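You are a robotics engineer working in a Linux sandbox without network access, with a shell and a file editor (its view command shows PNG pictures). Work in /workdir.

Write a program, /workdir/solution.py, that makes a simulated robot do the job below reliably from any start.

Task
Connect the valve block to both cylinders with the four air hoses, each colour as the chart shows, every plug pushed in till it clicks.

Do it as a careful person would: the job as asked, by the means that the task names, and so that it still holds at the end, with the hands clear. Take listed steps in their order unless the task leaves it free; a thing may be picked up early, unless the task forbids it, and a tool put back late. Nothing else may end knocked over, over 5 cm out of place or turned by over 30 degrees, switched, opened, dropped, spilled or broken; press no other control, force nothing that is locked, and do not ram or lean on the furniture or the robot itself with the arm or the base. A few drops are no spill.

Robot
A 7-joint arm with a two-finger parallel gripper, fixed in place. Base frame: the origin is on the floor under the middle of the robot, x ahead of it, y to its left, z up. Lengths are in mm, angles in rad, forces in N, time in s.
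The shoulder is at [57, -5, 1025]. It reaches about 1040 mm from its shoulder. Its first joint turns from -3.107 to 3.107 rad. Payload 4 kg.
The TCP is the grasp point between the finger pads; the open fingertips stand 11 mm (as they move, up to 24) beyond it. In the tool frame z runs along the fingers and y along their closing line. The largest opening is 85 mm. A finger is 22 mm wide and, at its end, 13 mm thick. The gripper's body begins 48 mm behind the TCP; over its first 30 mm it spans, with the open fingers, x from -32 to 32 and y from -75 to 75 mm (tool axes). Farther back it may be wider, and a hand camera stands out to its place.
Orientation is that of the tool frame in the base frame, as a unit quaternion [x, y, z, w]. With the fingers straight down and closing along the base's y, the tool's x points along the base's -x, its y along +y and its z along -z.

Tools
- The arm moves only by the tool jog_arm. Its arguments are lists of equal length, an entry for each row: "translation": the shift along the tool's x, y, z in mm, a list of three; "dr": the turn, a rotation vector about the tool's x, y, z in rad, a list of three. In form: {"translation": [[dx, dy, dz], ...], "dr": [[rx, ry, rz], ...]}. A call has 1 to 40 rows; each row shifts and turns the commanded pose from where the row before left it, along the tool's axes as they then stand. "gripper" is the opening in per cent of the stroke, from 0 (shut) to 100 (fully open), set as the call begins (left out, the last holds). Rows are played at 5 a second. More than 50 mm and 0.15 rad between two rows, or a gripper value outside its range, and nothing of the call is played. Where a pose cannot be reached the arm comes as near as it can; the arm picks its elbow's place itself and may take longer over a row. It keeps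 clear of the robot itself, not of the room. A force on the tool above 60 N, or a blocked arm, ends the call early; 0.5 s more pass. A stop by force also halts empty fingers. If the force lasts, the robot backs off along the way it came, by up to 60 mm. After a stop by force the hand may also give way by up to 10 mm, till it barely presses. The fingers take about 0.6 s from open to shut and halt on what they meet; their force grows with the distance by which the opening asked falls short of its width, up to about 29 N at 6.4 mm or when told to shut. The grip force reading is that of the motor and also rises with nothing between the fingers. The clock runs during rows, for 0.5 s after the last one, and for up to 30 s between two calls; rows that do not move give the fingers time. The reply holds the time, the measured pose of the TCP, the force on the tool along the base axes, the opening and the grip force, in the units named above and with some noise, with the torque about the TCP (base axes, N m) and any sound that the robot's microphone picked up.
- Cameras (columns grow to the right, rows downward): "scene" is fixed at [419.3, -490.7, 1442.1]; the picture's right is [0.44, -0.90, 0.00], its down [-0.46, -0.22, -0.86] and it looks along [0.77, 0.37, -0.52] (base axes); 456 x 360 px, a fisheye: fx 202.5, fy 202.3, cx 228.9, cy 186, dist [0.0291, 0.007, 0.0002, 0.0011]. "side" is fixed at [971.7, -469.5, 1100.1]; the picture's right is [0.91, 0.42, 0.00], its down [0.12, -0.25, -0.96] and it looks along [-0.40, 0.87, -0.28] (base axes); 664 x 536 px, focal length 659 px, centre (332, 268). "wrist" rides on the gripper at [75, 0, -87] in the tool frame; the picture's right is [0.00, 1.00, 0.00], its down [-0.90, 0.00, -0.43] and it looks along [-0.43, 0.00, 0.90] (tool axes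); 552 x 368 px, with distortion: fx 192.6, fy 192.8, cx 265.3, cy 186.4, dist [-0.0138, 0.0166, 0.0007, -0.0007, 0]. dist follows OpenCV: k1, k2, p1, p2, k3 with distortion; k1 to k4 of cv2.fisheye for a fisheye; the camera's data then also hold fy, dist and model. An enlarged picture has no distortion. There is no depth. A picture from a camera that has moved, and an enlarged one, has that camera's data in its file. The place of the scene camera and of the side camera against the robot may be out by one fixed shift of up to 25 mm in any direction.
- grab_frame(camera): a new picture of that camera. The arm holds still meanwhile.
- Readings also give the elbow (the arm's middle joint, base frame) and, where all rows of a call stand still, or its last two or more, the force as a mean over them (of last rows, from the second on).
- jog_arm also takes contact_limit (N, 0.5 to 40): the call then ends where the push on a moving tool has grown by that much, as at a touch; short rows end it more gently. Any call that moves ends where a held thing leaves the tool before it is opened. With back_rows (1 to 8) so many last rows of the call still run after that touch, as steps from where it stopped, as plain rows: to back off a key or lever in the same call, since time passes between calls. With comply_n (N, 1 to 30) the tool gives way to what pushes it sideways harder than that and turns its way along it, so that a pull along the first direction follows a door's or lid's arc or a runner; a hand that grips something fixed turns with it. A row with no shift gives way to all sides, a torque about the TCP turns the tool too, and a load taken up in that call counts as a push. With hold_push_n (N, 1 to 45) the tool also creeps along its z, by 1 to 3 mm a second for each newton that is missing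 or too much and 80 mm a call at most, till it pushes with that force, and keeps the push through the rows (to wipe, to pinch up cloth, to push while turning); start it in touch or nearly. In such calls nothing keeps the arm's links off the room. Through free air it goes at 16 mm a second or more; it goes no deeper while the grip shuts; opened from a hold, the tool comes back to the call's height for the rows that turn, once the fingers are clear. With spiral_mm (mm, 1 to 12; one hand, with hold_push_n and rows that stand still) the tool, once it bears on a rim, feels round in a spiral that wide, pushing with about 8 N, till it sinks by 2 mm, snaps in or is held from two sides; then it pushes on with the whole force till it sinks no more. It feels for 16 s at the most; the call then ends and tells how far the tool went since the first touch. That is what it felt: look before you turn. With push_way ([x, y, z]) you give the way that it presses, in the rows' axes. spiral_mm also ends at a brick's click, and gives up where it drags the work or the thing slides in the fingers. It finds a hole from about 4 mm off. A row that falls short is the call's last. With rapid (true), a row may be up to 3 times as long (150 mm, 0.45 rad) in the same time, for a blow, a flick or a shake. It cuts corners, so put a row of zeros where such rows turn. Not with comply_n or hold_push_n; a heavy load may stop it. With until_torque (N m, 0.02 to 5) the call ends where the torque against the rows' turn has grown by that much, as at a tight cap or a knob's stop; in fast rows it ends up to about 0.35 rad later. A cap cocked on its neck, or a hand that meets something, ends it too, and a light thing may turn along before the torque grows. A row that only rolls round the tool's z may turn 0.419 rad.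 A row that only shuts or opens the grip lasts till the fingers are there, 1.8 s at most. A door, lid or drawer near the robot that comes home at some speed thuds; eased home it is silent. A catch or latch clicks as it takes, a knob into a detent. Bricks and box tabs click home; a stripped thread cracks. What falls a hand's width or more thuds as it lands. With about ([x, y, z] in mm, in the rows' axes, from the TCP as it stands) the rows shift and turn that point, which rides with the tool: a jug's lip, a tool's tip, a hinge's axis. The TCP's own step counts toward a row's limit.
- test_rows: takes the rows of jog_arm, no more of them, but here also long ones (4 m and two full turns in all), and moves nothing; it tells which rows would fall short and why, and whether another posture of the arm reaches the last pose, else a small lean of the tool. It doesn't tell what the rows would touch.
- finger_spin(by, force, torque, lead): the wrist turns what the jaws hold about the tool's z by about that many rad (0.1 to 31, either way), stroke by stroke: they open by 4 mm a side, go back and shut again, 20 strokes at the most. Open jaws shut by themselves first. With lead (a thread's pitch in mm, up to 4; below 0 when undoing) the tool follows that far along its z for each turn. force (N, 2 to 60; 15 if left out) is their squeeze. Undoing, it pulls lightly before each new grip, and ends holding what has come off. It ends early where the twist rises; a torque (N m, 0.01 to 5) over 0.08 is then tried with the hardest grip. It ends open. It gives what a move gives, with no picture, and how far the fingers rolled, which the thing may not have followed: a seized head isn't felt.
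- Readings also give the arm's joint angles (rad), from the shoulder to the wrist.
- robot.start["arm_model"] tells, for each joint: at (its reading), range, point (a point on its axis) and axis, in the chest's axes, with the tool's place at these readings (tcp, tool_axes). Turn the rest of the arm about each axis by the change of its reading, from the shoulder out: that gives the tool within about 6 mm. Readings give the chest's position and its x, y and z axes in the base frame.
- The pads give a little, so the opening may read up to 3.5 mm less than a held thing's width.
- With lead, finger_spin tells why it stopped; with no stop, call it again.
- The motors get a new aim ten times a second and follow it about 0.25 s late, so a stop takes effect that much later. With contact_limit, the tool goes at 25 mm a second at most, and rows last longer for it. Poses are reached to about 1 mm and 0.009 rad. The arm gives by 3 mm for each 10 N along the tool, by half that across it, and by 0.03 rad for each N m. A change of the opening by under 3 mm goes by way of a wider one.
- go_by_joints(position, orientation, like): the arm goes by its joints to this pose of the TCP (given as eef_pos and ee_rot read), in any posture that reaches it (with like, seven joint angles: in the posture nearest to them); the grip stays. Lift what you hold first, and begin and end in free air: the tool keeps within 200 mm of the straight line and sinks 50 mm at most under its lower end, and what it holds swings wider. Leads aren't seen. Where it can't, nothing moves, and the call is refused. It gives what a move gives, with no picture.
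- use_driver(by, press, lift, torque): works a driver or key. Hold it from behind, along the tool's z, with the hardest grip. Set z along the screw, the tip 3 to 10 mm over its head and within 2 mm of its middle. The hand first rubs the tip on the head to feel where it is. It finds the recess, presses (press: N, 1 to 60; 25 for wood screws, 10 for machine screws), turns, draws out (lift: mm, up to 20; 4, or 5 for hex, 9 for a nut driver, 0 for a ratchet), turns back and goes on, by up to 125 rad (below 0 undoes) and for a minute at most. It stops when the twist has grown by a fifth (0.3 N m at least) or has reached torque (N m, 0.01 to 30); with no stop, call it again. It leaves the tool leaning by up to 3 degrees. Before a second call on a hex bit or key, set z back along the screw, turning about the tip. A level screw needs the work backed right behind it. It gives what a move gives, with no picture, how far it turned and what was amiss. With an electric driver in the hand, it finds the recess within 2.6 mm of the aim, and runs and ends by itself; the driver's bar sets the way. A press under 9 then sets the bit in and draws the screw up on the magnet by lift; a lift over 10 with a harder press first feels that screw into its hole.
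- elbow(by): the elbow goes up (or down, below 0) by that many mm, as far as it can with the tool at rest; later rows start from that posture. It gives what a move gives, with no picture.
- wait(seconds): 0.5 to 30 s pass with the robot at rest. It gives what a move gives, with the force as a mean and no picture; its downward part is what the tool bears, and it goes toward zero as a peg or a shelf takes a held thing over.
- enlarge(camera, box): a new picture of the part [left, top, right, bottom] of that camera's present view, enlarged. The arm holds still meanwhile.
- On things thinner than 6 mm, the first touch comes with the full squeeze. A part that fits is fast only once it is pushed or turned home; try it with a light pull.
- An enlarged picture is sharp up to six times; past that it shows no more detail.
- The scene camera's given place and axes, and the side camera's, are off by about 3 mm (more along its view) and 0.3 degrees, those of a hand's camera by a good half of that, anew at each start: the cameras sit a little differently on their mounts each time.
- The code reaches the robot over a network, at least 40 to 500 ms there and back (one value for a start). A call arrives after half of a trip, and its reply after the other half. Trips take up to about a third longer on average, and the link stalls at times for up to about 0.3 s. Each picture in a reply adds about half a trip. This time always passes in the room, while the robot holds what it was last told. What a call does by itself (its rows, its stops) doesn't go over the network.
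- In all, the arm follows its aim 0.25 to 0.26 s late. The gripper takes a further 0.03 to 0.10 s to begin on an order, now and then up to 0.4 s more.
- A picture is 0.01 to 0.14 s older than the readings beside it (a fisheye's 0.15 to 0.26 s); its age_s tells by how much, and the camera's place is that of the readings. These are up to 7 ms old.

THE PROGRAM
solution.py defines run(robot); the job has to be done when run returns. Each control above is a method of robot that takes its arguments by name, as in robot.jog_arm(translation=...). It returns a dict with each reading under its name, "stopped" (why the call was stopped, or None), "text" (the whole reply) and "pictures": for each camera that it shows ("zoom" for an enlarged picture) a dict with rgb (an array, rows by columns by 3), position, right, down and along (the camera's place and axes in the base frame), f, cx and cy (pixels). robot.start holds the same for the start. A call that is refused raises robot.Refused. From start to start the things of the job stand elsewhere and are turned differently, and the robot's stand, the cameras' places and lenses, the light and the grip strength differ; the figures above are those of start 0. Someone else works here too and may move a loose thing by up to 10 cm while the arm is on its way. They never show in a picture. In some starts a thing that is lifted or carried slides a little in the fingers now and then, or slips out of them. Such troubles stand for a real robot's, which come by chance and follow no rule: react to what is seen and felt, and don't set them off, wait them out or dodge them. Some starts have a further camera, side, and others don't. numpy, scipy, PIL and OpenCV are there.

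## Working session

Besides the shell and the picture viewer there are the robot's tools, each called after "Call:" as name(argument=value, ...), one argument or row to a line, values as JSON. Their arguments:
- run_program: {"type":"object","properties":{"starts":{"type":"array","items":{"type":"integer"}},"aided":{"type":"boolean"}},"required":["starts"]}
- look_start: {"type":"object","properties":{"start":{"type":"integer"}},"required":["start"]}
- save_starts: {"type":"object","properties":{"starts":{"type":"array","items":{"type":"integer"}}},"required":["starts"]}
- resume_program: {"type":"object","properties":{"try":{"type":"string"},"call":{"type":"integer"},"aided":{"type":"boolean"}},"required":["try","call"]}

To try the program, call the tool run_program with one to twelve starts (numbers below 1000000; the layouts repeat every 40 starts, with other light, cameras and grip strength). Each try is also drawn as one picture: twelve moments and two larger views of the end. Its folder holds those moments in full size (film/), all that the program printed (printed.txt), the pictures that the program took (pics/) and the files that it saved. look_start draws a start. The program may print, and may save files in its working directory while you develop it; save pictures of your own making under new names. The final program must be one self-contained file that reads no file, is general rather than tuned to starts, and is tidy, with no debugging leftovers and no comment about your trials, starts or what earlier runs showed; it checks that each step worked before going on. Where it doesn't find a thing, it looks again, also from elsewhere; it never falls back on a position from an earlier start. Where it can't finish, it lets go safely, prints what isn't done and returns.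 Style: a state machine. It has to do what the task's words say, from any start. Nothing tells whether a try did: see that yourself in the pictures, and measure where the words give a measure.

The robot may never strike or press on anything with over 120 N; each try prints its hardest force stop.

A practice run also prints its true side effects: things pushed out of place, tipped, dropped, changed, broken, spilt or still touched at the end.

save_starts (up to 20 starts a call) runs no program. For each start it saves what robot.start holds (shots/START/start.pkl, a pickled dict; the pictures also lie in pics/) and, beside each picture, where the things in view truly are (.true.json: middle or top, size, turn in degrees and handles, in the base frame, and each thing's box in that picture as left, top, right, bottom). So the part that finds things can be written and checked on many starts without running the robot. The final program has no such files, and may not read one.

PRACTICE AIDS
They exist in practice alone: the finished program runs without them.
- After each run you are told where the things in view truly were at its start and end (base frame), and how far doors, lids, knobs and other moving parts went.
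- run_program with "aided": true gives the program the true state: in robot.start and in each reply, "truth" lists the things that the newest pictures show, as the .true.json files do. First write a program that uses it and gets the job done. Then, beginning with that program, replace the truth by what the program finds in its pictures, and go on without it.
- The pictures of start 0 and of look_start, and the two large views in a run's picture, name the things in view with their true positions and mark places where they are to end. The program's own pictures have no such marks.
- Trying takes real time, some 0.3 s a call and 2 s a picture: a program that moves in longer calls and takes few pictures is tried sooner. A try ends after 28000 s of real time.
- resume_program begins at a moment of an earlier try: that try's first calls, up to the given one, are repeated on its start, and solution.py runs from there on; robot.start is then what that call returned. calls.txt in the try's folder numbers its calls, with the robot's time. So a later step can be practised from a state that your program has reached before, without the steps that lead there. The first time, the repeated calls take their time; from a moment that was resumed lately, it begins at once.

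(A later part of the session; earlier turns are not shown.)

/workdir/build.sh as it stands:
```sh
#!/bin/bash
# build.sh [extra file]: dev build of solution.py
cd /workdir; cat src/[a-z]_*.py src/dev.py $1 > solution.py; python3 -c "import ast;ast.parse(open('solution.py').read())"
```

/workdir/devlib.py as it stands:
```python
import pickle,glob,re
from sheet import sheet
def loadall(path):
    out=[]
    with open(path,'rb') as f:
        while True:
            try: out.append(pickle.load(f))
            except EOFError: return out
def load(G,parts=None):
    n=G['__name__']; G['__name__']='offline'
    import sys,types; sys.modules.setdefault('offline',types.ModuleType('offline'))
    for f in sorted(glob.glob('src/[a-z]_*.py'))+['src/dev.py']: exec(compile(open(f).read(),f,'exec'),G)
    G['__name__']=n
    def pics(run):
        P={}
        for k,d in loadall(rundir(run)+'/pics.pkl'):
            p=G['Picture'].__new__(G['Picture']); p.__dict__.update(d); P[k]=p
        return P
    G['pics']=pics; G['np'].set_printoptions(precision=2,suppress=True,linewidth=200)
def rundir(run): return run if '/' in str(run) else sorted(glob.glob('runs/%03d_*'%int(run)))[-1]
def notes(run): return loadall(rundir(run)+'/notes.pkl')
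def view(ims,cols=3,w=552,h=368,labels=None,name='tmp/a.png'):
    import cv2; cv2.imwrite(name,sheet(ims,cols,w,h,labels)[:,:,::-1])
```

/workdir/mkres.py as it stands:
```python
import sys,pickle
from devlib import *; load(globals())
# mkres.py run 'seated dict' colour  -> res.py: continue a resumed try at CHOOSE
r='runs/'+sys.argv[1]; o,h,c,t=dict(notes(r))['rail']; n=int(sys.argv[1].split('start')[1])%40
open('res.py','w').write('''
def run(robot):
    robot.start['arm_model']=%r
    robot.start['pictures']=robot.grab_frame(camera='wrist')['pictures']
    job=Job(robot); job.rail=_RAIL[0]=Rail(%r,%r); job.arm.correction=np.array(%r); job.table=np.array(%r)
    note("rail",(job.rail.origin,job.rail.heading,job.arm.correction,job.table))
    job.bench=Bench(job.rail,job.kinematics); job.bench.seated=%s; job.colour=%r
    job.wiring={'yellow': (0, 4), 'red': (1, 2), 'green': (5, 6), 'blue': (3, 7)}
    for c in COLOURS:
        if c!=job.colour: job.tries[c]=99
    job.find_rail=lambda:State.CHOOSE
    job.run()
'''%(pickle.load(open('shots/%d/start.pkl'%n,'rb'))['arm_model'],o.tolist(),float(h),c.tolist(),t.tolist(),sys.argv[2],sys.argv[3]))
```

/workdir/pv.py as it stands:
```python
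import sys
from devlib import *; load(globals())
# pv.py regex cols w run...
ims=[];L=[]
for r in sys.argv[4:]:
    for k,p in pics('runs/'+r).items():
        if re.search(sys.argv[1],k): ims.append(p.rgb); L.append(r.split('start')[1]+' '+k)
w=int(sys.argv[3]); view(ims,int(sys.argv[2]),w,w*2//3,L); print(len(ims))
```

```bash
cd /workdir && grep -v "^seen" runs/021_start28/log.txt | cut -c1-170 | sed -n 22,100p; python3 ls.py -a 021; python3 pv.py "over|plug|held" 4 400 021_start28
```

```text
  156 move P([-141.6 53.7 25.6] -104 l0.19) {'gripper': 0.0} err[-0.3 -0.2 -0.1] F[0.1 0.0 0.4] gap 15.0 q3 0.1 q7 0.80 
== CARRY yellow 4
  160 move P([-280.0 120.0 10.0] -180 l0.30)  err[-0.2 -0.6 -0.3] F[-0.1 0.3 0.0] gap 15.0 q3 0.1 q7 -0.05 
  162 move P([-280.0 120.0 10.0] -180 l0.30) {'gripper': 47.05882352941176} err[-0.4 -0.7 -0.3] F[0.1 0.1 -0.2] gap 40.6 q3 0.1 q7 -0.05 
  163 move P([-280.0 120.0 140.0] -180 l0.28)  err[2.3 -4.7 -0.7] F[0.1 -0.2 1.0] gap 40.6 q3 0.3 q7 -0.20 
== CHOOSE yellow 4
  164 move P([-280.0 120.0 200.0] -180 l0.28)  err[1.3 -1.2 -1.0] F[0.6 -0.2 0.2] gap 40.6 q3 0.2 q7 -0.27 
  167 move P([-40.0 -0.0 280.0] -180 l0.00) {'gripper': 100} err[0.3 -0.1 1.6] F[0.2 -0.4 0.3] gap 84.7 q3 0.4 q7 0.31 
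pic 002_over
  169 move P([-110.0 -0.0 280.0] -180 l0.00) {'gripper': 100} err[1.1 -1.0 0.5] F[-0.4 -0.1 -0.2] gap 84.7 q3 0.4 q7 0.29 
pic 003_over
  173 move P([-40.0 330.0 280.0] -180 l0.00) {'gripper': 100} err[-1.0 0.5 -2.0] F[0.1 0.6 0.4] gap 84.7 q3 0.2 q7 -0.50 
pic 004_over
  176 move P([-110.0 330.0 280.0] -180 l0.00) {'gripper': 100} err[0.7 -0.2 1.1] F[-0.9 0.1 -0.0] gap 84.7 q3 0.2 q7 -0.61 
pic 005_over
  180 move P([-40.0 -330.0 280.0] -180 l0.00) {'gripper': 100} err[-0.1 -0.8 1.2] F[0.2 -0.8 0.3] gap 84.7 q3 0.6 q7 1.00 
pic 006_over
  183 move P([-110.0 -330.0 280.0] -185 l0.00)  err[0.5 -2.5 0.1] F[-0.6 -0.2 0.0] gap 84.7 q3 0.6 q7 1.02 
  185 jump P([-110.0 -330.0 280.0] -180 l0.00)  err[-0.2 0.1 0.5] F[0.1 0.3 -0.1] gap 84.7 q3 0.0 q7 0.90 
  187 move P([-110.0 -330.0 280.0] -180 l0.00) {'gripper': 100} err[-0.2 0.1 0.1] F[-0.3 -0.1 -0.1] gap 84.7 q3 0.0 q7 0.90 
pic 007_over
== TRACE_HOSE yellow 4
  191 move P([-40.0 218.0 280.0] -180 l0.00) {'gripper': 100} err[1.2 1.8 -1.4] F[0.2 0.7 0.3] gap 84.7 q3 -0.3 q7 -0.46 
pic 008_over
end yellow([-233.8 233.1 4.7] h-136 s0 m0.00)
== DRAW_IN yellow 4
  194 move P([-160.6 244.1 200.0] -180 l0.00) {'gripper': 100} err[3.3 0.9 -0.5] F[-0.4 -0.0 -0.1] gap 84.7 q3 -0.4 q7 -0.65 
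  196 move P([-160.6 244.1 76.5] -180 l0.00) {'gripper': 35.294117647058826} err[2.1 -0.4 -1.2] F[0.1 0.1 0.2] gap 30.6 q3 -0.3 q7 -0.80 
  199 move P([-160.6 244.1 26.5] -180 l0.00) {'contact_limit': 4} err[0.9 0.9 -0.1] F[-0.5 0.9 -0.1] gap 30.6 q3 -0.2 q7 -0.86 
  214 move P([-95.1 -131.2 26.5] -180 l0.00) {'contact_limit': 8} err[-25.5 56.3 0.8] F[-0.5 5.0 0.7] gap 31.2 q3 -0.4 q7 -0.08 stopped in row 35: the force on the tool c
== LET_GO yellow 4
  216 move P([-120.6 -74.9 27.3] -180 l0.01) {'gripper': 49.64705882352941} err[0.1 0.3 -0.2] F[-0.7 2.1 0.1] gap 43.0 q3 -0.4 q7 -0.07 
  217 move P([-120.6 -74.9 72.3] -180 l0.01)  err[-1.0 -1.0 -0.5] F[-0.1 1.7 0.3] gap 42.0 q3 -0.4 q7 0.00 
== CHOOSE yellow 4
  219 move P([-120.6 -74.9 200.0] -180 l0.01)  err[-1.5 -1.3 -1.2] F[0.0 0.5 0.0] gap 42.0 q3 -0.6 q7 0.22 
  220 move P([-40.0 -32.0 280.0] -170 l0.00)  err[-1.6 -1.9 -2.6] F[0.7 -0.4 -0.9] gap 42.0 q3 -0.7 q7 0.21 
  223 jump P([-40.0 -32.0 280.0] -180 l0.00)  err[0.3 0.0 -0.2] F[-0.1 -0.1 -0.1] gap 42.0 q3 -0.0 q7 0.25 
  225 move P([-40.0 -32.0 280.0] -180 l0.00) {'gripper': 100} err[0.2 0.1 -0.2] F[-0.0 -0.2 0.3] gap 84.6 q3 -0.0 q7 0.25 
pic 009_over
== EXAMINE yellow 4
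  229 move P([-189.1 -119.2 105.0] -120 l0.00)  err[1.4 1.3 0.2] F[0.4 -0.0 -0.8] gap 84.6 q3 -0.1 q7 1.67 
pic 010_plug
fit yellow([-185.7 -113.6 7.5] h-120 s0 m0.05) yellow([-182.4 -109.2 8.9] h-121 s6 m0.10)
grasp P([-180.8 -106.6 25.8] -121 l0.21) 29.00 15.00 True 0.00
== GRASP yellow 4
  232 move P([-180.8 -106.6 105.0] -121 l0.21) {'gripper': np.float64(34.11764705882353)} err[0.4 1.2 -0.3] F[-0.2 0.2 0.6] gap 29.4 q3 0.2 q7 1.28 
  233 move P([-180.8 -106.6 75.8] -121 l0.21)  err[0.1 2.2 -1.3] F[-1.3 -0.6 0.4] gap 29.4 q3 0.3 q7 1.29 
  234 move P([-180.8 -106.6 47.8] -121 l0.21)  err[0.2 -0.5 -2.9] F[0.4 -0.3 -0.6] gap 29.4 q3 0.3 q7 1.28 
  236 move P([-181.0 -106.1 50.7] -121 l0.21)  err[-0.5 -0.8 -1.4] F[-0.2 0.3 0.0] gap 29.4 q3 0.3 q7 1.28 
  237 move P([-180.3 -105.9 49.2] -121 l0.21)  err[-0.5 -0.4 -1.1] F[-0.4 -0.1 -0.4] gap 29.4 q3 0.3 q7 1.28 
  239 move P([-180.3 -105.9 34.2] -121 l0.21) {'contact_limit': 4} err[-1.5 0.2 -1.4] F[0.4 -0.4 -1.6] gap 29.4 q3 0.3 q7 1.27 
  241 move P([-180.3 -105.9 27.2] -121 l0.21) {'contact_limit': 3} err[-0.7 -0.2 -0.2] F[0.6 -0.8 0.1] gap 29.4 q3 0.3 q7 1.26 
  242 move P([-180.3 -105.9 27.2] -121 l0.21) {'gripper': 0.0} err[-0.6 -0.2 -0.2] F[-0.0 -0.1 0.3] gap 14.8 q3 0.3 q7 1.26 
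== CARRY yellow 4
  251 move P([-73.0 -23.0 100.0] 0 l0.00) {'contact_limit': 7} err[0.6 0.8 -0.6] F[0.4 0.1 -0.2] gap 15.2 q3 -0.6 q7 2.89 
== AIM yellow 4
  253 move P([-59.8 -23.0 60.3] 0 l0.10)  err[0.1 -0.6 -0.1] F[0.4 -0.1 -0.6] gap 14.5 q3 -0.6 q7 2.73 
pic 011_held
held [0.9 -1.2 17.4] [-99.5 -1.0 9.7] 0.20
  256 move P([-58.8 -21.5 57.9] 0 l0.10)  err[0.3 -0.7 -0.3] F[-0.0 0.1 0.1] gap 14.5 q3 -0.6 q7 2.72 
pic 012_held
held [1.3 -1.0 17.9] [-99.7 -0.9 7.4] 0.21
bore 4 0.88 0.34 0.01
  259 move P([-36.1 -21.4 58.5] 0 l0.07)  err[1.2 -1.5 0.0] F[0.4 0.4 -0.0] gap 14.5 q3 -0.6 q7 2.75 
  260 move P([-37.3 -19.9 58.5] 0 l0.07)  err[1.1 -1.5 -0.1] F[0.2 0.1 -0.8] gap 14.5 q3 -0.6 q7 2.74 
== PUSH yellow 4
  263 move P([-24.2 -19.9 58.5] 0 l0.07) {'contact_limit': 10} err[-5.8 -0.4 0.1] F[-0.5 -0.1 0.8] gap 14.5 q3 -0.6 q7 2.74 stopped in row 7: the force on the tool change
depth 1.80
MISS 1.80 [-0.5 -0.1 0.8] False
pic 013_rim
  264 move P([-31.4 -19.9 58.5] 0 l0.07)  err[-0.0 0.3 -0.1] F[0.9 0.6 0.2] gap 14.5 q3 -0.6 q7 2.74 
  267 move P([-59.2 -19.9 58.5] 0 l0.07) {'contact_limit': 16} err[1.1 0.9 0.1] F[0.1 -0.0 -1.4] gap 14.5 q3 -0.6 q7 2.72 
== AIM yellow 4
  269 move P([-58.1 -21.7 58.5] 0 l0.07)  err[0.6 0.3 -1.0] F[0.0 0.1 -0.2] gap 14.5 q3 -0.6 q7 2.73 
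pic 014_held
held [0.7 -1.2 18.0] [-99.7 -0.6 8.1] 0.19
bore 4 0.88 0.12 0.31
  271 move P([-36.6 -21.5 60.2] 0 l0.08)  err[-1.5 -0.1 -0.9] F[0.5 0.2 -0.2] gap 14.5 q3 -0.6 q7 2.74 
  273 move P([-35.2 -21.5 61.1] 0 l0.08)  err[-1.5 0.3 -2.0] F[0.3 -0.0 -0.2] gap 14.5 q3 -0.6 q7 2.74 
# 021_start28 t 308 3 tries
   t0 y4 [-142.3 51.5 10.1] h-104 s5 m0.09 g29/15 c0.00 l0.19 C
   t163 !stop
   t217 y4 [-182.4 -109.2 8.9] h-121 s6 m0.10 g29/15 c0.00 l0.21 C !MISS 1.80 [-0.5 -0.1 0.8] False held [1.3 -1.0 17.9] [-99.7 -0.9 7.4] 0.21 ok14.0
   t288 I 0:-1 4:-1
14
```

View /workdir/tmp/a.png

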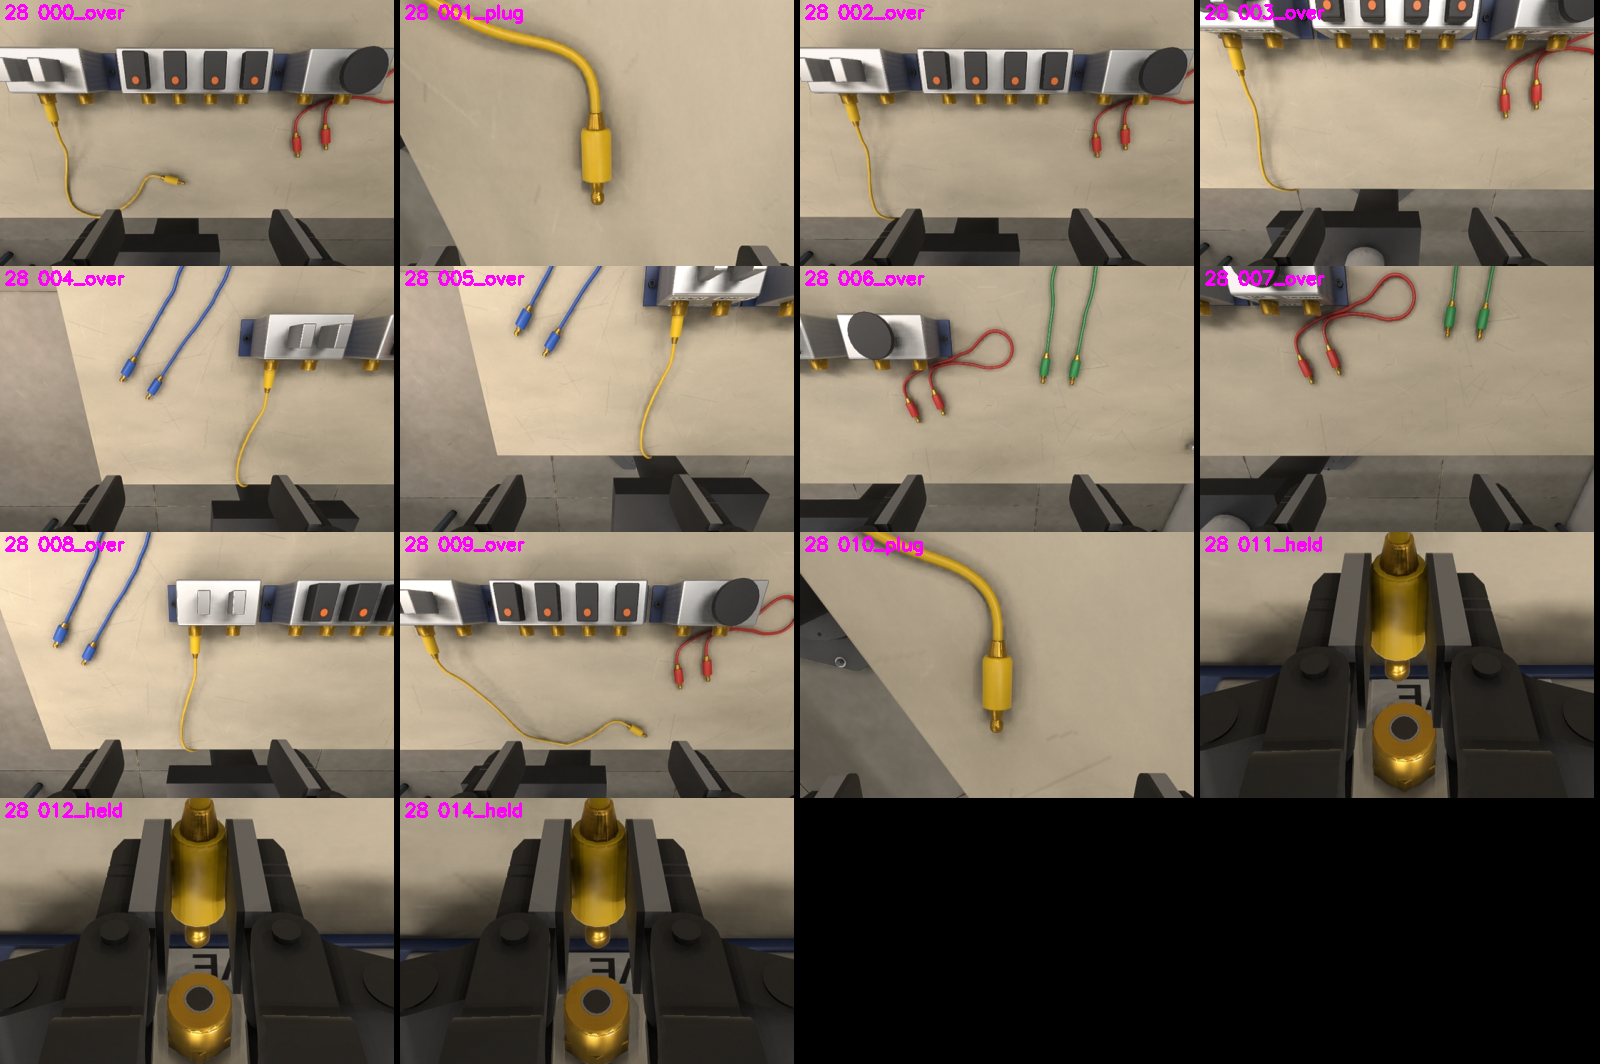

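```bash
cd /workdir && cp res.py res_edge.py && python3 mkres.py 015_start33 "{0:'yellow',4:'yellow',2:'red'}" red && ./build.sh res.py && python3 ls.py -a 015_start33
```

```text
# 015_start33 t 981 18 tries
   t52 y0 [-139.6 213.1 9.9] h-144 s-2 m0.14 g29/15 c0.00 H ok15.7
   t115 y4 [-163.7 -2.0 9.3] h-70 s-1 m0.11 g29/15 c0.00 C ok16.0
   t178 r1 [-29.4 -216.7 6.8] h-164 s0 m0.10 g29/15 c0.79 !SHIFT P([-94.1 -236.7 23.6] -344 l0.00) !stop
   t223 r1 [-85.1 -228.0 7.4] h-177 s16 m0.11 g29/15 c0.00 H !PUT_DOWN held [0.4 -0.6 17.4] [-95.9 -0.3 -28.3] 0.15
   t284 r2 [-78.3 160.5 7.2] h-0 s-0 m0.11 g29/15 c0.00 H ok15.3
   t359 r1
   t394 r1
   t430 r1
   t465 r1
   t500 r1
   t536 r1
   t572 r1
   t607 r1
   t643 r1
   t678 g5 [-89.9 -419.5 5.8] h-170 s1 m0.09 g29/15 c0.00 H ok14.5
   t753 g6 [-135.9 -278.1 6.4] h-60 s0 m0.10 g29/15 c0.00 C ok15.4
   t812 b3 [-151.5 386.4 7.7] h-171 s-1 m0.15 g29/15 c0.00 H ok15.8
   t893 b7 [-102.8 -223.7 9.1] h-56 s-5 m0.12 g29/15 c0.00 C ok13.8
   t954 I 0:-2 2:-2 3:-2 4:-2 5:-2 6:-1 7:-1
```

Call:
resume_program(
  try="015_start33",
  call=149,
)

```text
start 33: the program ran to its end; ended at 544 s after 86 calls; force stops 0; side effects: none; picture: runs/022_start33/film.png
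truly, at the start (base frame, mm): red air hose middle [453.0, 359.0, 815.0]; red plug middle [417.0, 289.0, 747.0], turned -29.0 degrees; red plug middle [461.0, 266.0, 747.0], turned -29.0 degrees; blue air hose middle [3.0, 724.0, 743.0]; blue plug middle [-93.0, 635.0, 747.0], turned -36.0 degrees; blue plug middle [-52.0, 606.0, 747.0], turned -36.0 degrees; yellow air hose middle [76.0, 620.0, 743.0]; yellow plug middle [32.0, 497.0, 747.0], turned -9.0 degrees; yellow plug middle [82.0, 490.0, 747.0], turned -9.0 degrees; green air hose middle [614.0, 200.0, 743.0]; green plug middle [521.0, 109.0, 747.0], turned -35.0 degrees; green plug middle [562.0, 80.0, 747.0], turned -35.0 degrees
truly, at the end (base frame, mm): red air hose middle [191.0, 415.0, 774.0]; red plug middle [210.0, 553.0, 780.0], turned -38.0 degrees; red plug middle [276.0, 487.0, 780.0], turned 135.0 degrees; blue air hose middle [3.0, 724.0, 743.0]; blue plug middle [-93.0, 635.0, 747.0], turned -36.0 degrees; blue plug middle [-52.0, 606.0, 747.0], turned -36.0 degrees; yellow air hose middle [123.0, 449.0, 750.0]; yellow plug middle [282.0, 399.0, 748.0], turned 84.0 degrees; yellow plug middle [171.0, 592.0, 779.0], turned 135.0 degrees; green air hose middle [614.0, 200.0, 743.0]; green plug middle [521.0, 109.0, 747.0], turned -35.0 degrees; green plug middle [562.0, 80.0, 747.0], turned -35.0 degrees; hose chart middle [494.0, 726.0, 873.0], turned -46.0 degrees
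Not done: yellow hose to VALVE 3, green hose to VALVE 4, green hose to STAGE UP, blue hose to VALVE 2, blue hose to STAGE DOWN
[99, 99, 99, 3]
```

```bash
cd /workdir && grep -v "^seen" runs/022_start33/log.txt | cut -c1-170 | sed -n 1,90p; python3 ls.py -a 022; python3 pv.py "over|plug|seat" 4 400 022_start33
```

```text
== FIND_RAIL red None
== CHOOSE red None
  357 move P([-15.1 69.2 200.0] -0 l0.04)  err[-0.8 0.7 -0.7] F[0.1 -0.7 -0.6] gap 25.5 q3 -0.8 q7 2.39 
  358 move P([-40.0 -0.0 280.0] -22 l0.00)  err[-0.7 -0.4 0.1] F[0.0 0.1 0.3] gap 25.5 q3 -0.8 q7 2.19 
  366 jump P([-40.0 -0.0 280.0] -180 l0.00)  err[-0.3 -0.2 -0.2] F[-0.3 -0.7 -0.2] gap 25.5 q3 -0.0 q7 -0.26 
  368 move P([-40.0 -0.0 280.0] -180 l0.00) {'gripper': 100} err[-0.2 -0.3 -0.1] F[-0.1 -0.0 0.1] gap 84.9 q3 -0.0 q7 -0.26 
pic 000_over
  371 move P([-110.0 0.0 280.0] -180 l0.00) {'gripper': 100} err[0.2 -0.1 -0.6] F[-0.6 -0.0 -0.1] gap 84.9 q3 -0.0 q7 -0.30 
pic 001_over
  375 move P([-40.0 330.0 280.0] -180 l0.00) {'gripper': 100} err[1.1 0.3 0.3] F[0.4 0.2 0.3] gap 84.9 q3 -0.1 q7 -0.78 
pic 002_over
== EXAMINE red 1
  383 move P([-107.4 220.5 105.0] 30 l0.00)  err[-0.7 -0.7 0.7] F[-0.0 0.3 -1.2] gap 84.9 q3 -0.8 q7 2.43 
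pic 003_plug
fit red([-111.4 219.5 7.5] h30 s0 m0.16) red([-112.5 216.7 9.5] h34 s-12 m0.19)
grasp P([-175.5 133.4 23.8] 74 l0.00) 13.59 4.50 False 2.45
== GRASP red 1
  386 move P([-107.4 220.5 160.0] 30 l0.00)  err[-0.4 0.0 0.6] F[0.4 0.4 -0.5] gap 84.9 q3 -0.9 q7 2.48 
  394 move P([-175.5 133.4 160.0] -286 l0.00) {'gripper': np.float64(15.993991863996223)} err[-0.3 -0.5 -0.5] F[-0.2 -0.2 -0.4] gap 13.8 q3 0.3 q7 -2.33 
  396 move P([-175.5 133.4 73.8] -286 l0.00)  err[1.1 1.3 1.1] F[-0.4 -0.8 -0.1] gap 13.8 q3 0.3 q7 -2.26 
  397 move P([-175.5 133.4 45.8] -286 l0.00)  err[0.4 0.2 1.5] F[0.1 0.3 -0.5] gap 13.8 q3 0.3 q7 -2.24 
  398 move P([-175.9 133.4 44.3] -286 l0.00)  err[1.0 0.5 1.1] F[-0.4 -0.1 0.0] gap 13.8 q3 0.3 q7 -2.24 
  400 move P([-176.5 133.7 44.7] -286 l0.00)  err[-0.1 0.4 0.7] F[-0.1 -0.4 0.1] gap 13.8 q3 0.3 q7 -2.24 
  401 move P([-175.7 133.0 45.1] -286 l0.00)  err[0.4 0.5 0.2] F[0.3 0.0 0.2] gap 13.8 q3 0.3 q7 -2.24 
  403 move P([-175.7 133.0 30.1] -286 l0.00) {'contact_limit': 4} err[-0.3 -0.6 -0.1] F[-0.6 0.1 -0.2] gap 13.8 q3 0.2 q7 -2.23 
  405 move P([-175.7 133.0 23.1] -286 l0.00) {'contact_limit': 3} err[-0.2 -0.6 0.4] F[1.0 1.0 -0.1] gap 13.8 q3 0.2 q7 -2.22 stopped in row 5: the force on the tool chan
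  406 move P([-176.3 132.7 23.9] -286 l0.00)  err[0.0 0.0 -0.5] F[0.1 -0.1 -0.7] gap 13.8 q3 0.2 q7 -2.22 
  408 move P([-176.3 132.7 23.9] -286 l0.00) {'gripper': 0.0} err[0.0 0.0 -0.5] F[-0.1 0.3 0.2] gap 4.1 q3 0.2 q7 -2.22 
== SHIFT red 1
shift P([-176.3 172.7 23.9] -286 l0.00)
  411 move P([-176.3 172.7 51.9] -286 l0.00) {'contact_limit': 8} err[0.9 0.0 1.1] F[-0.4 -0.2 -0.1] gap 4.1 q3 0.3 q7 -2.32 
  414 move P([-176.3 172.7 23.9] -286 l0.00) {'contact_limit': 3} err[-0.1 -0.1 -0.2] F[-0.2 -0.2 -0.9] gap 4.1 q3 0.2 q7 -2.30 
== LET_GO red 1
  416 move P([-176.3 172.7 23.9] -286 l0.00) {'gripper': 18.823529411764707} err[-0.0 0.3 0.1] F[-0.1 -0.0 -0.1] gap 16.2 q3 0.2 q7 -2.30 
  417 move P([-176.3 172.7 68.9] -286 l0.00)  err[0.8 0.3 1.2] F[-0.0 -0.1 -0.3] gap 16.2 q3 0.3 q7 -2.32 
== CHOOSE red 1
  419 move P([-176.3 172.7 200.0] -286 l0.00)  err[0.6 -0.6 -0.2] F[-1.1 -0.2 1.4] gap 16.2 q3 0.2 q7 -2.48 
  423 move P([-40.0 219.5 280.0] -180 l0.00) {'gripper': 100} err[0.1 -0.1 -0.5] F[-0.2 0.1 -0.0] gap 85.0 q3 -0.2 q7 -0.70 
pic 004_over
== EXAMINE red 1
  430 move P([-95.8 229.8 105.0] 22 l0.00)  err[-1.1 1.0 -0.4] F[0.1 0.2 -0.8] gap 85.0 q3 -0.9 q7 2.26 
pic 005_plug
fit red([-98.2 226.9 7.5] h30 s0 m0.27) red([-100.4 225.7 12.7] h29 s-20 m0.15)
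grasp P([-101.6 227.9 29.7] 29 l0.00) 24.00 15.00 False 2.70
== GRASP red 1
  433 move P([-101.6 227.9 105.0] 29 l0.00) {'gripper': np.float64(28.235294117647058)} err[0.0 0.7 0.1] F[-0.3 -0.6 0.0] gap 24.0 q3 -0.9 q7 2.35 
  434 move P([-101.6 227.9 79.7] 29 l0.00)  err[-0.5 0.9 0.6] F[0.3 0.6 0.6] gap 24.0 q3 -0.9 q7 2.33 
  436 move P([-101.6 227.9 51.7] 29 l0.00)  err[-0.1 1.2 0.9] F[0.1 -0.0 -0.2] gap 24.0 q3 -0.9 q7 2.31 
  438 move P([-102.4 227.0 50.8] 29 l0.00)  err[0.1 1.0 -0.1] F[0.1 -0.3 0.1] gap 24.0 q3 -0.9 q7 2.30 
  440 move P([-102.3 227.3 51.8] 29 l0.00)  err[0.1 0.5 1.0] F[-0.4 0.0 0.1] gap 23.9 q3 -0.9 q7 2.30 
  441 move P([-102.1 227.6 50.6] 29 l0.00)  err[0.3 0.3 0.3] F[0.2 -0.1 0.1] gap 24.0 q3 -0.9 q7 2.30 
  443 move P([-102.1 227.6 35.6] 29 l0.00) {'contact_limit': 4} err[-0.6 -0.8 0.6] F[0.6 -0.4 2.1] gap 24.0 q3 -0.9 q7 2.29 
  445 move P([-102.1 227.6 28.6] 29 l0.00) {'contact_limit': 3} err[0.8 0.5 1.9] F[1.8 -0.4 2.1] gap 24.0 q3 -0.9 q7 2.28 
  446 move P([-102.1 227.6 28.6] 29 l0.00) {'gripper': 0.0} err[1.6 0.9 1.1] F[1.5 -0.4 2.9] gap 14.8 q3 -0.9 q7 2.28 
== SHIFT red 1
shift P([-122.1 247.6 23.5] 29 l0.00)
  450 move P([-122.1 247.6 51.5] 29 l0.00) {'contact_limit': 8} err[0.6 -0.5 0.2] F[0.4 -0.6 0.1] gap 14.8 q3 -0.9 q7 2.25 
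  452 move P([-122.1 247.6 23.5] 29 l0.00) {'contact_limit': 3} err[0.4 -0.2 5.9] F[-1.1 -0.6 1.4] gap 14.8 q3 -0.9 q7 2.23 stopped in row 10: the force on the tool chang
== LET_GO red 1
  454 move P([-121.9 247.2 29.3] 29 l0.01) {'gripper': 30.352941176470587} err[0.0 0.0 0.0] F[0.2 -0.3 0.3] gap 25.9 q3 -0.9 q7 2.23 
  456 move P([-121.9 247.2 74.3] 29 l0.01)  err[-0.5 0.1 -0.3] F[-0.0 -0.4 1.1] gap 25.9 q3 -0.9 q7 2.27 
== CHOOSE red 1
  457 move P([-121.9 247.2 200.0] 29 l0.01)  err[0.3 -0.9 -0.1] F[0.5 -0.4 -0.6] gap 25.9 q3 -1.0 q7 2.38 
  459 move P([-40.0 226.9 280.0] 0 l0.00)  err[0.9 0.8 1.7] F[-0.2 0.2 -0.8] gap 25.9 q3 -0.9 q7 2.18 
  468 jump P([-40.0 226.9 280.0] -180 l0.00)  err[-0.3 -0.2 0.1] F[-0.1 0.5 -0.9] gap 25.9 q3 -0.0 q7 -0.65 
  470 move P([-40.0 226.9 280.0] -180 l0.00) {'gripper': 100} err[-0.2 -0.2 -0.1] F[-0.1 0.0 0.0] gap 85.1 q3 -0.0 q7 -0.66 
pic 006_over
== EXAMINE red 1
  478 move P([-114.3 249.7 105.0] 30 l0.00)  err[-0.5 0.8 -1.3] F[0.2 0.0 -0.8] gap 85.1 q3 -0.8 q7 2.40 
pic 007_plug
fit red([-117.2 248.1 7.5] h30 s0 m0.32) red([-120.6 244.0 12.4] h35 s-21 m0.14)
grasp P([-121.6 245.5 29.4] 35 l0.00) 25.30 15.00 True 0.07
== GRASP red 1
  481 move P([-121.6 245.5 105.0] 35 l0.00) {'gripper': np.float64(29.7663453046336)} err[-0.4 0.9 0.0] F[-0.0 -0.3 0.2] gap 25.6 q3 -0.8 q7 2.46 
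  482 move P([-121.6 245.5 79.4] 35 l0.00)  err[-0.8 0.4 -0.3] F[-0.1 0.5 0.6] gap 26.0 q3 -0.8 q7 2.44 
  483 move P([-121.6 245.5 51.4] 35 l0.00)  err[-1.0 -0.8 0.3] F[-0.2 0.2 -0.6] gap 25.6 q3 -0.8 q7 2.41 
  484 move P([-120.3 245.3 51.2] 35 l0.00)  err[0.1 -0.8 0.5] F[-0.2 0.3 -0.2] gap 26.2 q3 -0.8 q7 2.42 
  486 move P([-121.1 246.1 51.0] 35 l0.00)  err[-0.7 -0.6 -0.3] F[0.1 0.4 -0.1] gap 25.7 q3 -0.8 q7 2.42 
  487 move P([-120.8 245.4 51.8] 35 l0.00)  err[-0.3 -0.7 -0.0] F[0.1 0.0 0.1] gap 26.1 q3 -0.8 q7 2.42 
  489 move P([-120.8 245.4 36.8] 35 l0.00) {'contact_limit': 4} err[0.0 -0.3 -0.2] F[-0.2 0.2 0.6] gap 25.4 q3 -0.8 q7 2.41 
  491 move P([-120.8 245.4 29.8] 35 l0.00) {'contact_limit': 3} err[-0.3 -0.9 -0.8] F[0.4 0.5 0.4] gap 25.4 q3 -0.8 q7 2.40 
  492 move P([-120.8 245.4 29.8] 35 l0.00) {'gripper': 0.0} err[-0.3 -0.7 -0.5] F[-0.1 -0.1 0.1] gap 14.7 q3 -0.8 q7 2.40 
== CARRY red 1
  500 move P([-73.0 162.0 100.0] -0 l0.00) {'contact_limit': 7} err[1.1 -0.3 -1.7] F[-0.3 -0.4 -0.7] gap 14.7 q3 -0.7 q7 2.10 
== AIM red 1
  502 move P([-63.9 162.0 56.2] -0 l0.36)  err[0.7 -0.6 -0.1] F[0.3 0.0 -0.3] gap 14.7 q3 -0.3 q7 1.59 
pic 008_held
held [-0.3 -0.3 17.7] [-97.5 0.4 22.4] 0.35
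  505 move P([-62.3 162.2 57.7] -0 l0.23)  err[-0.0 -0.2 -0.0] F[-0.2 -0.1 0.4] gap 14.7 q3 -0.5 q7 1.82 
pic 009_held
# 022_start33 t 544 3 tries
   t0 r1 [-112.5 216.7 9.5] h34 s-12 m0.19 g14/4 c2.45 .touch !SHIFT P([-176.3 172.7 23.9] -286 l0.00)
   t417 r1 [-100.4 225.7 12.7] h29 s-20 m0.15 g24/15 c2.70 !SHIFT P([-122.1 247.6 23.5] 29 l0.00) !stop
   t456 r1 [-120.6 244.0 12.4] h35 s-21 m0.14 g25/15 c0.07 C ok15.7
   t523 I 0:-2 1:-2 2:-2 4:!None
10
```

View /workdir/tmp/a.png

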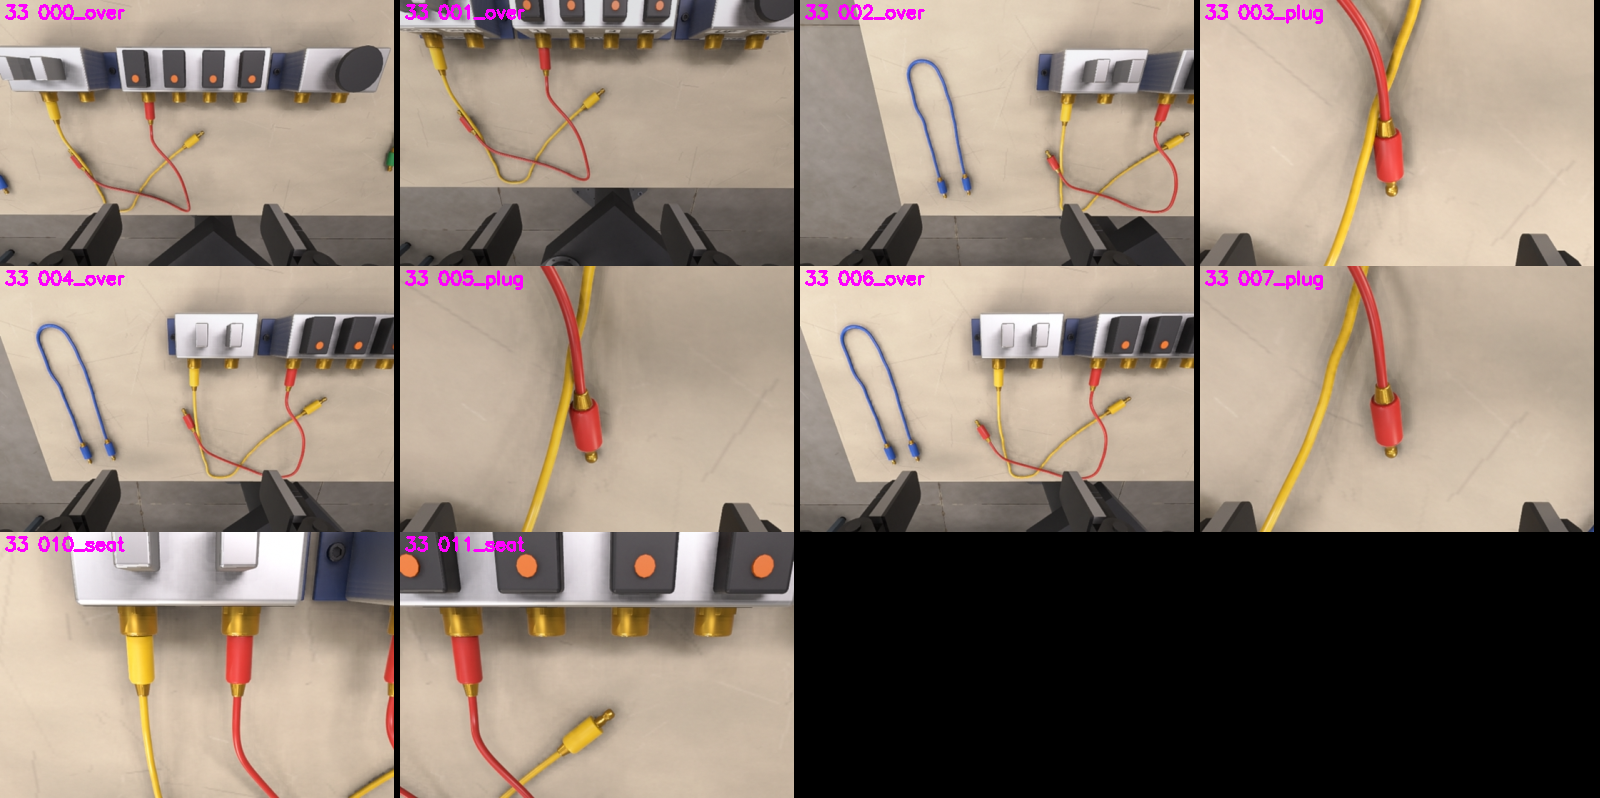

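```bash
cd /workdir && ./build.sh
```

```text
(no output)
```

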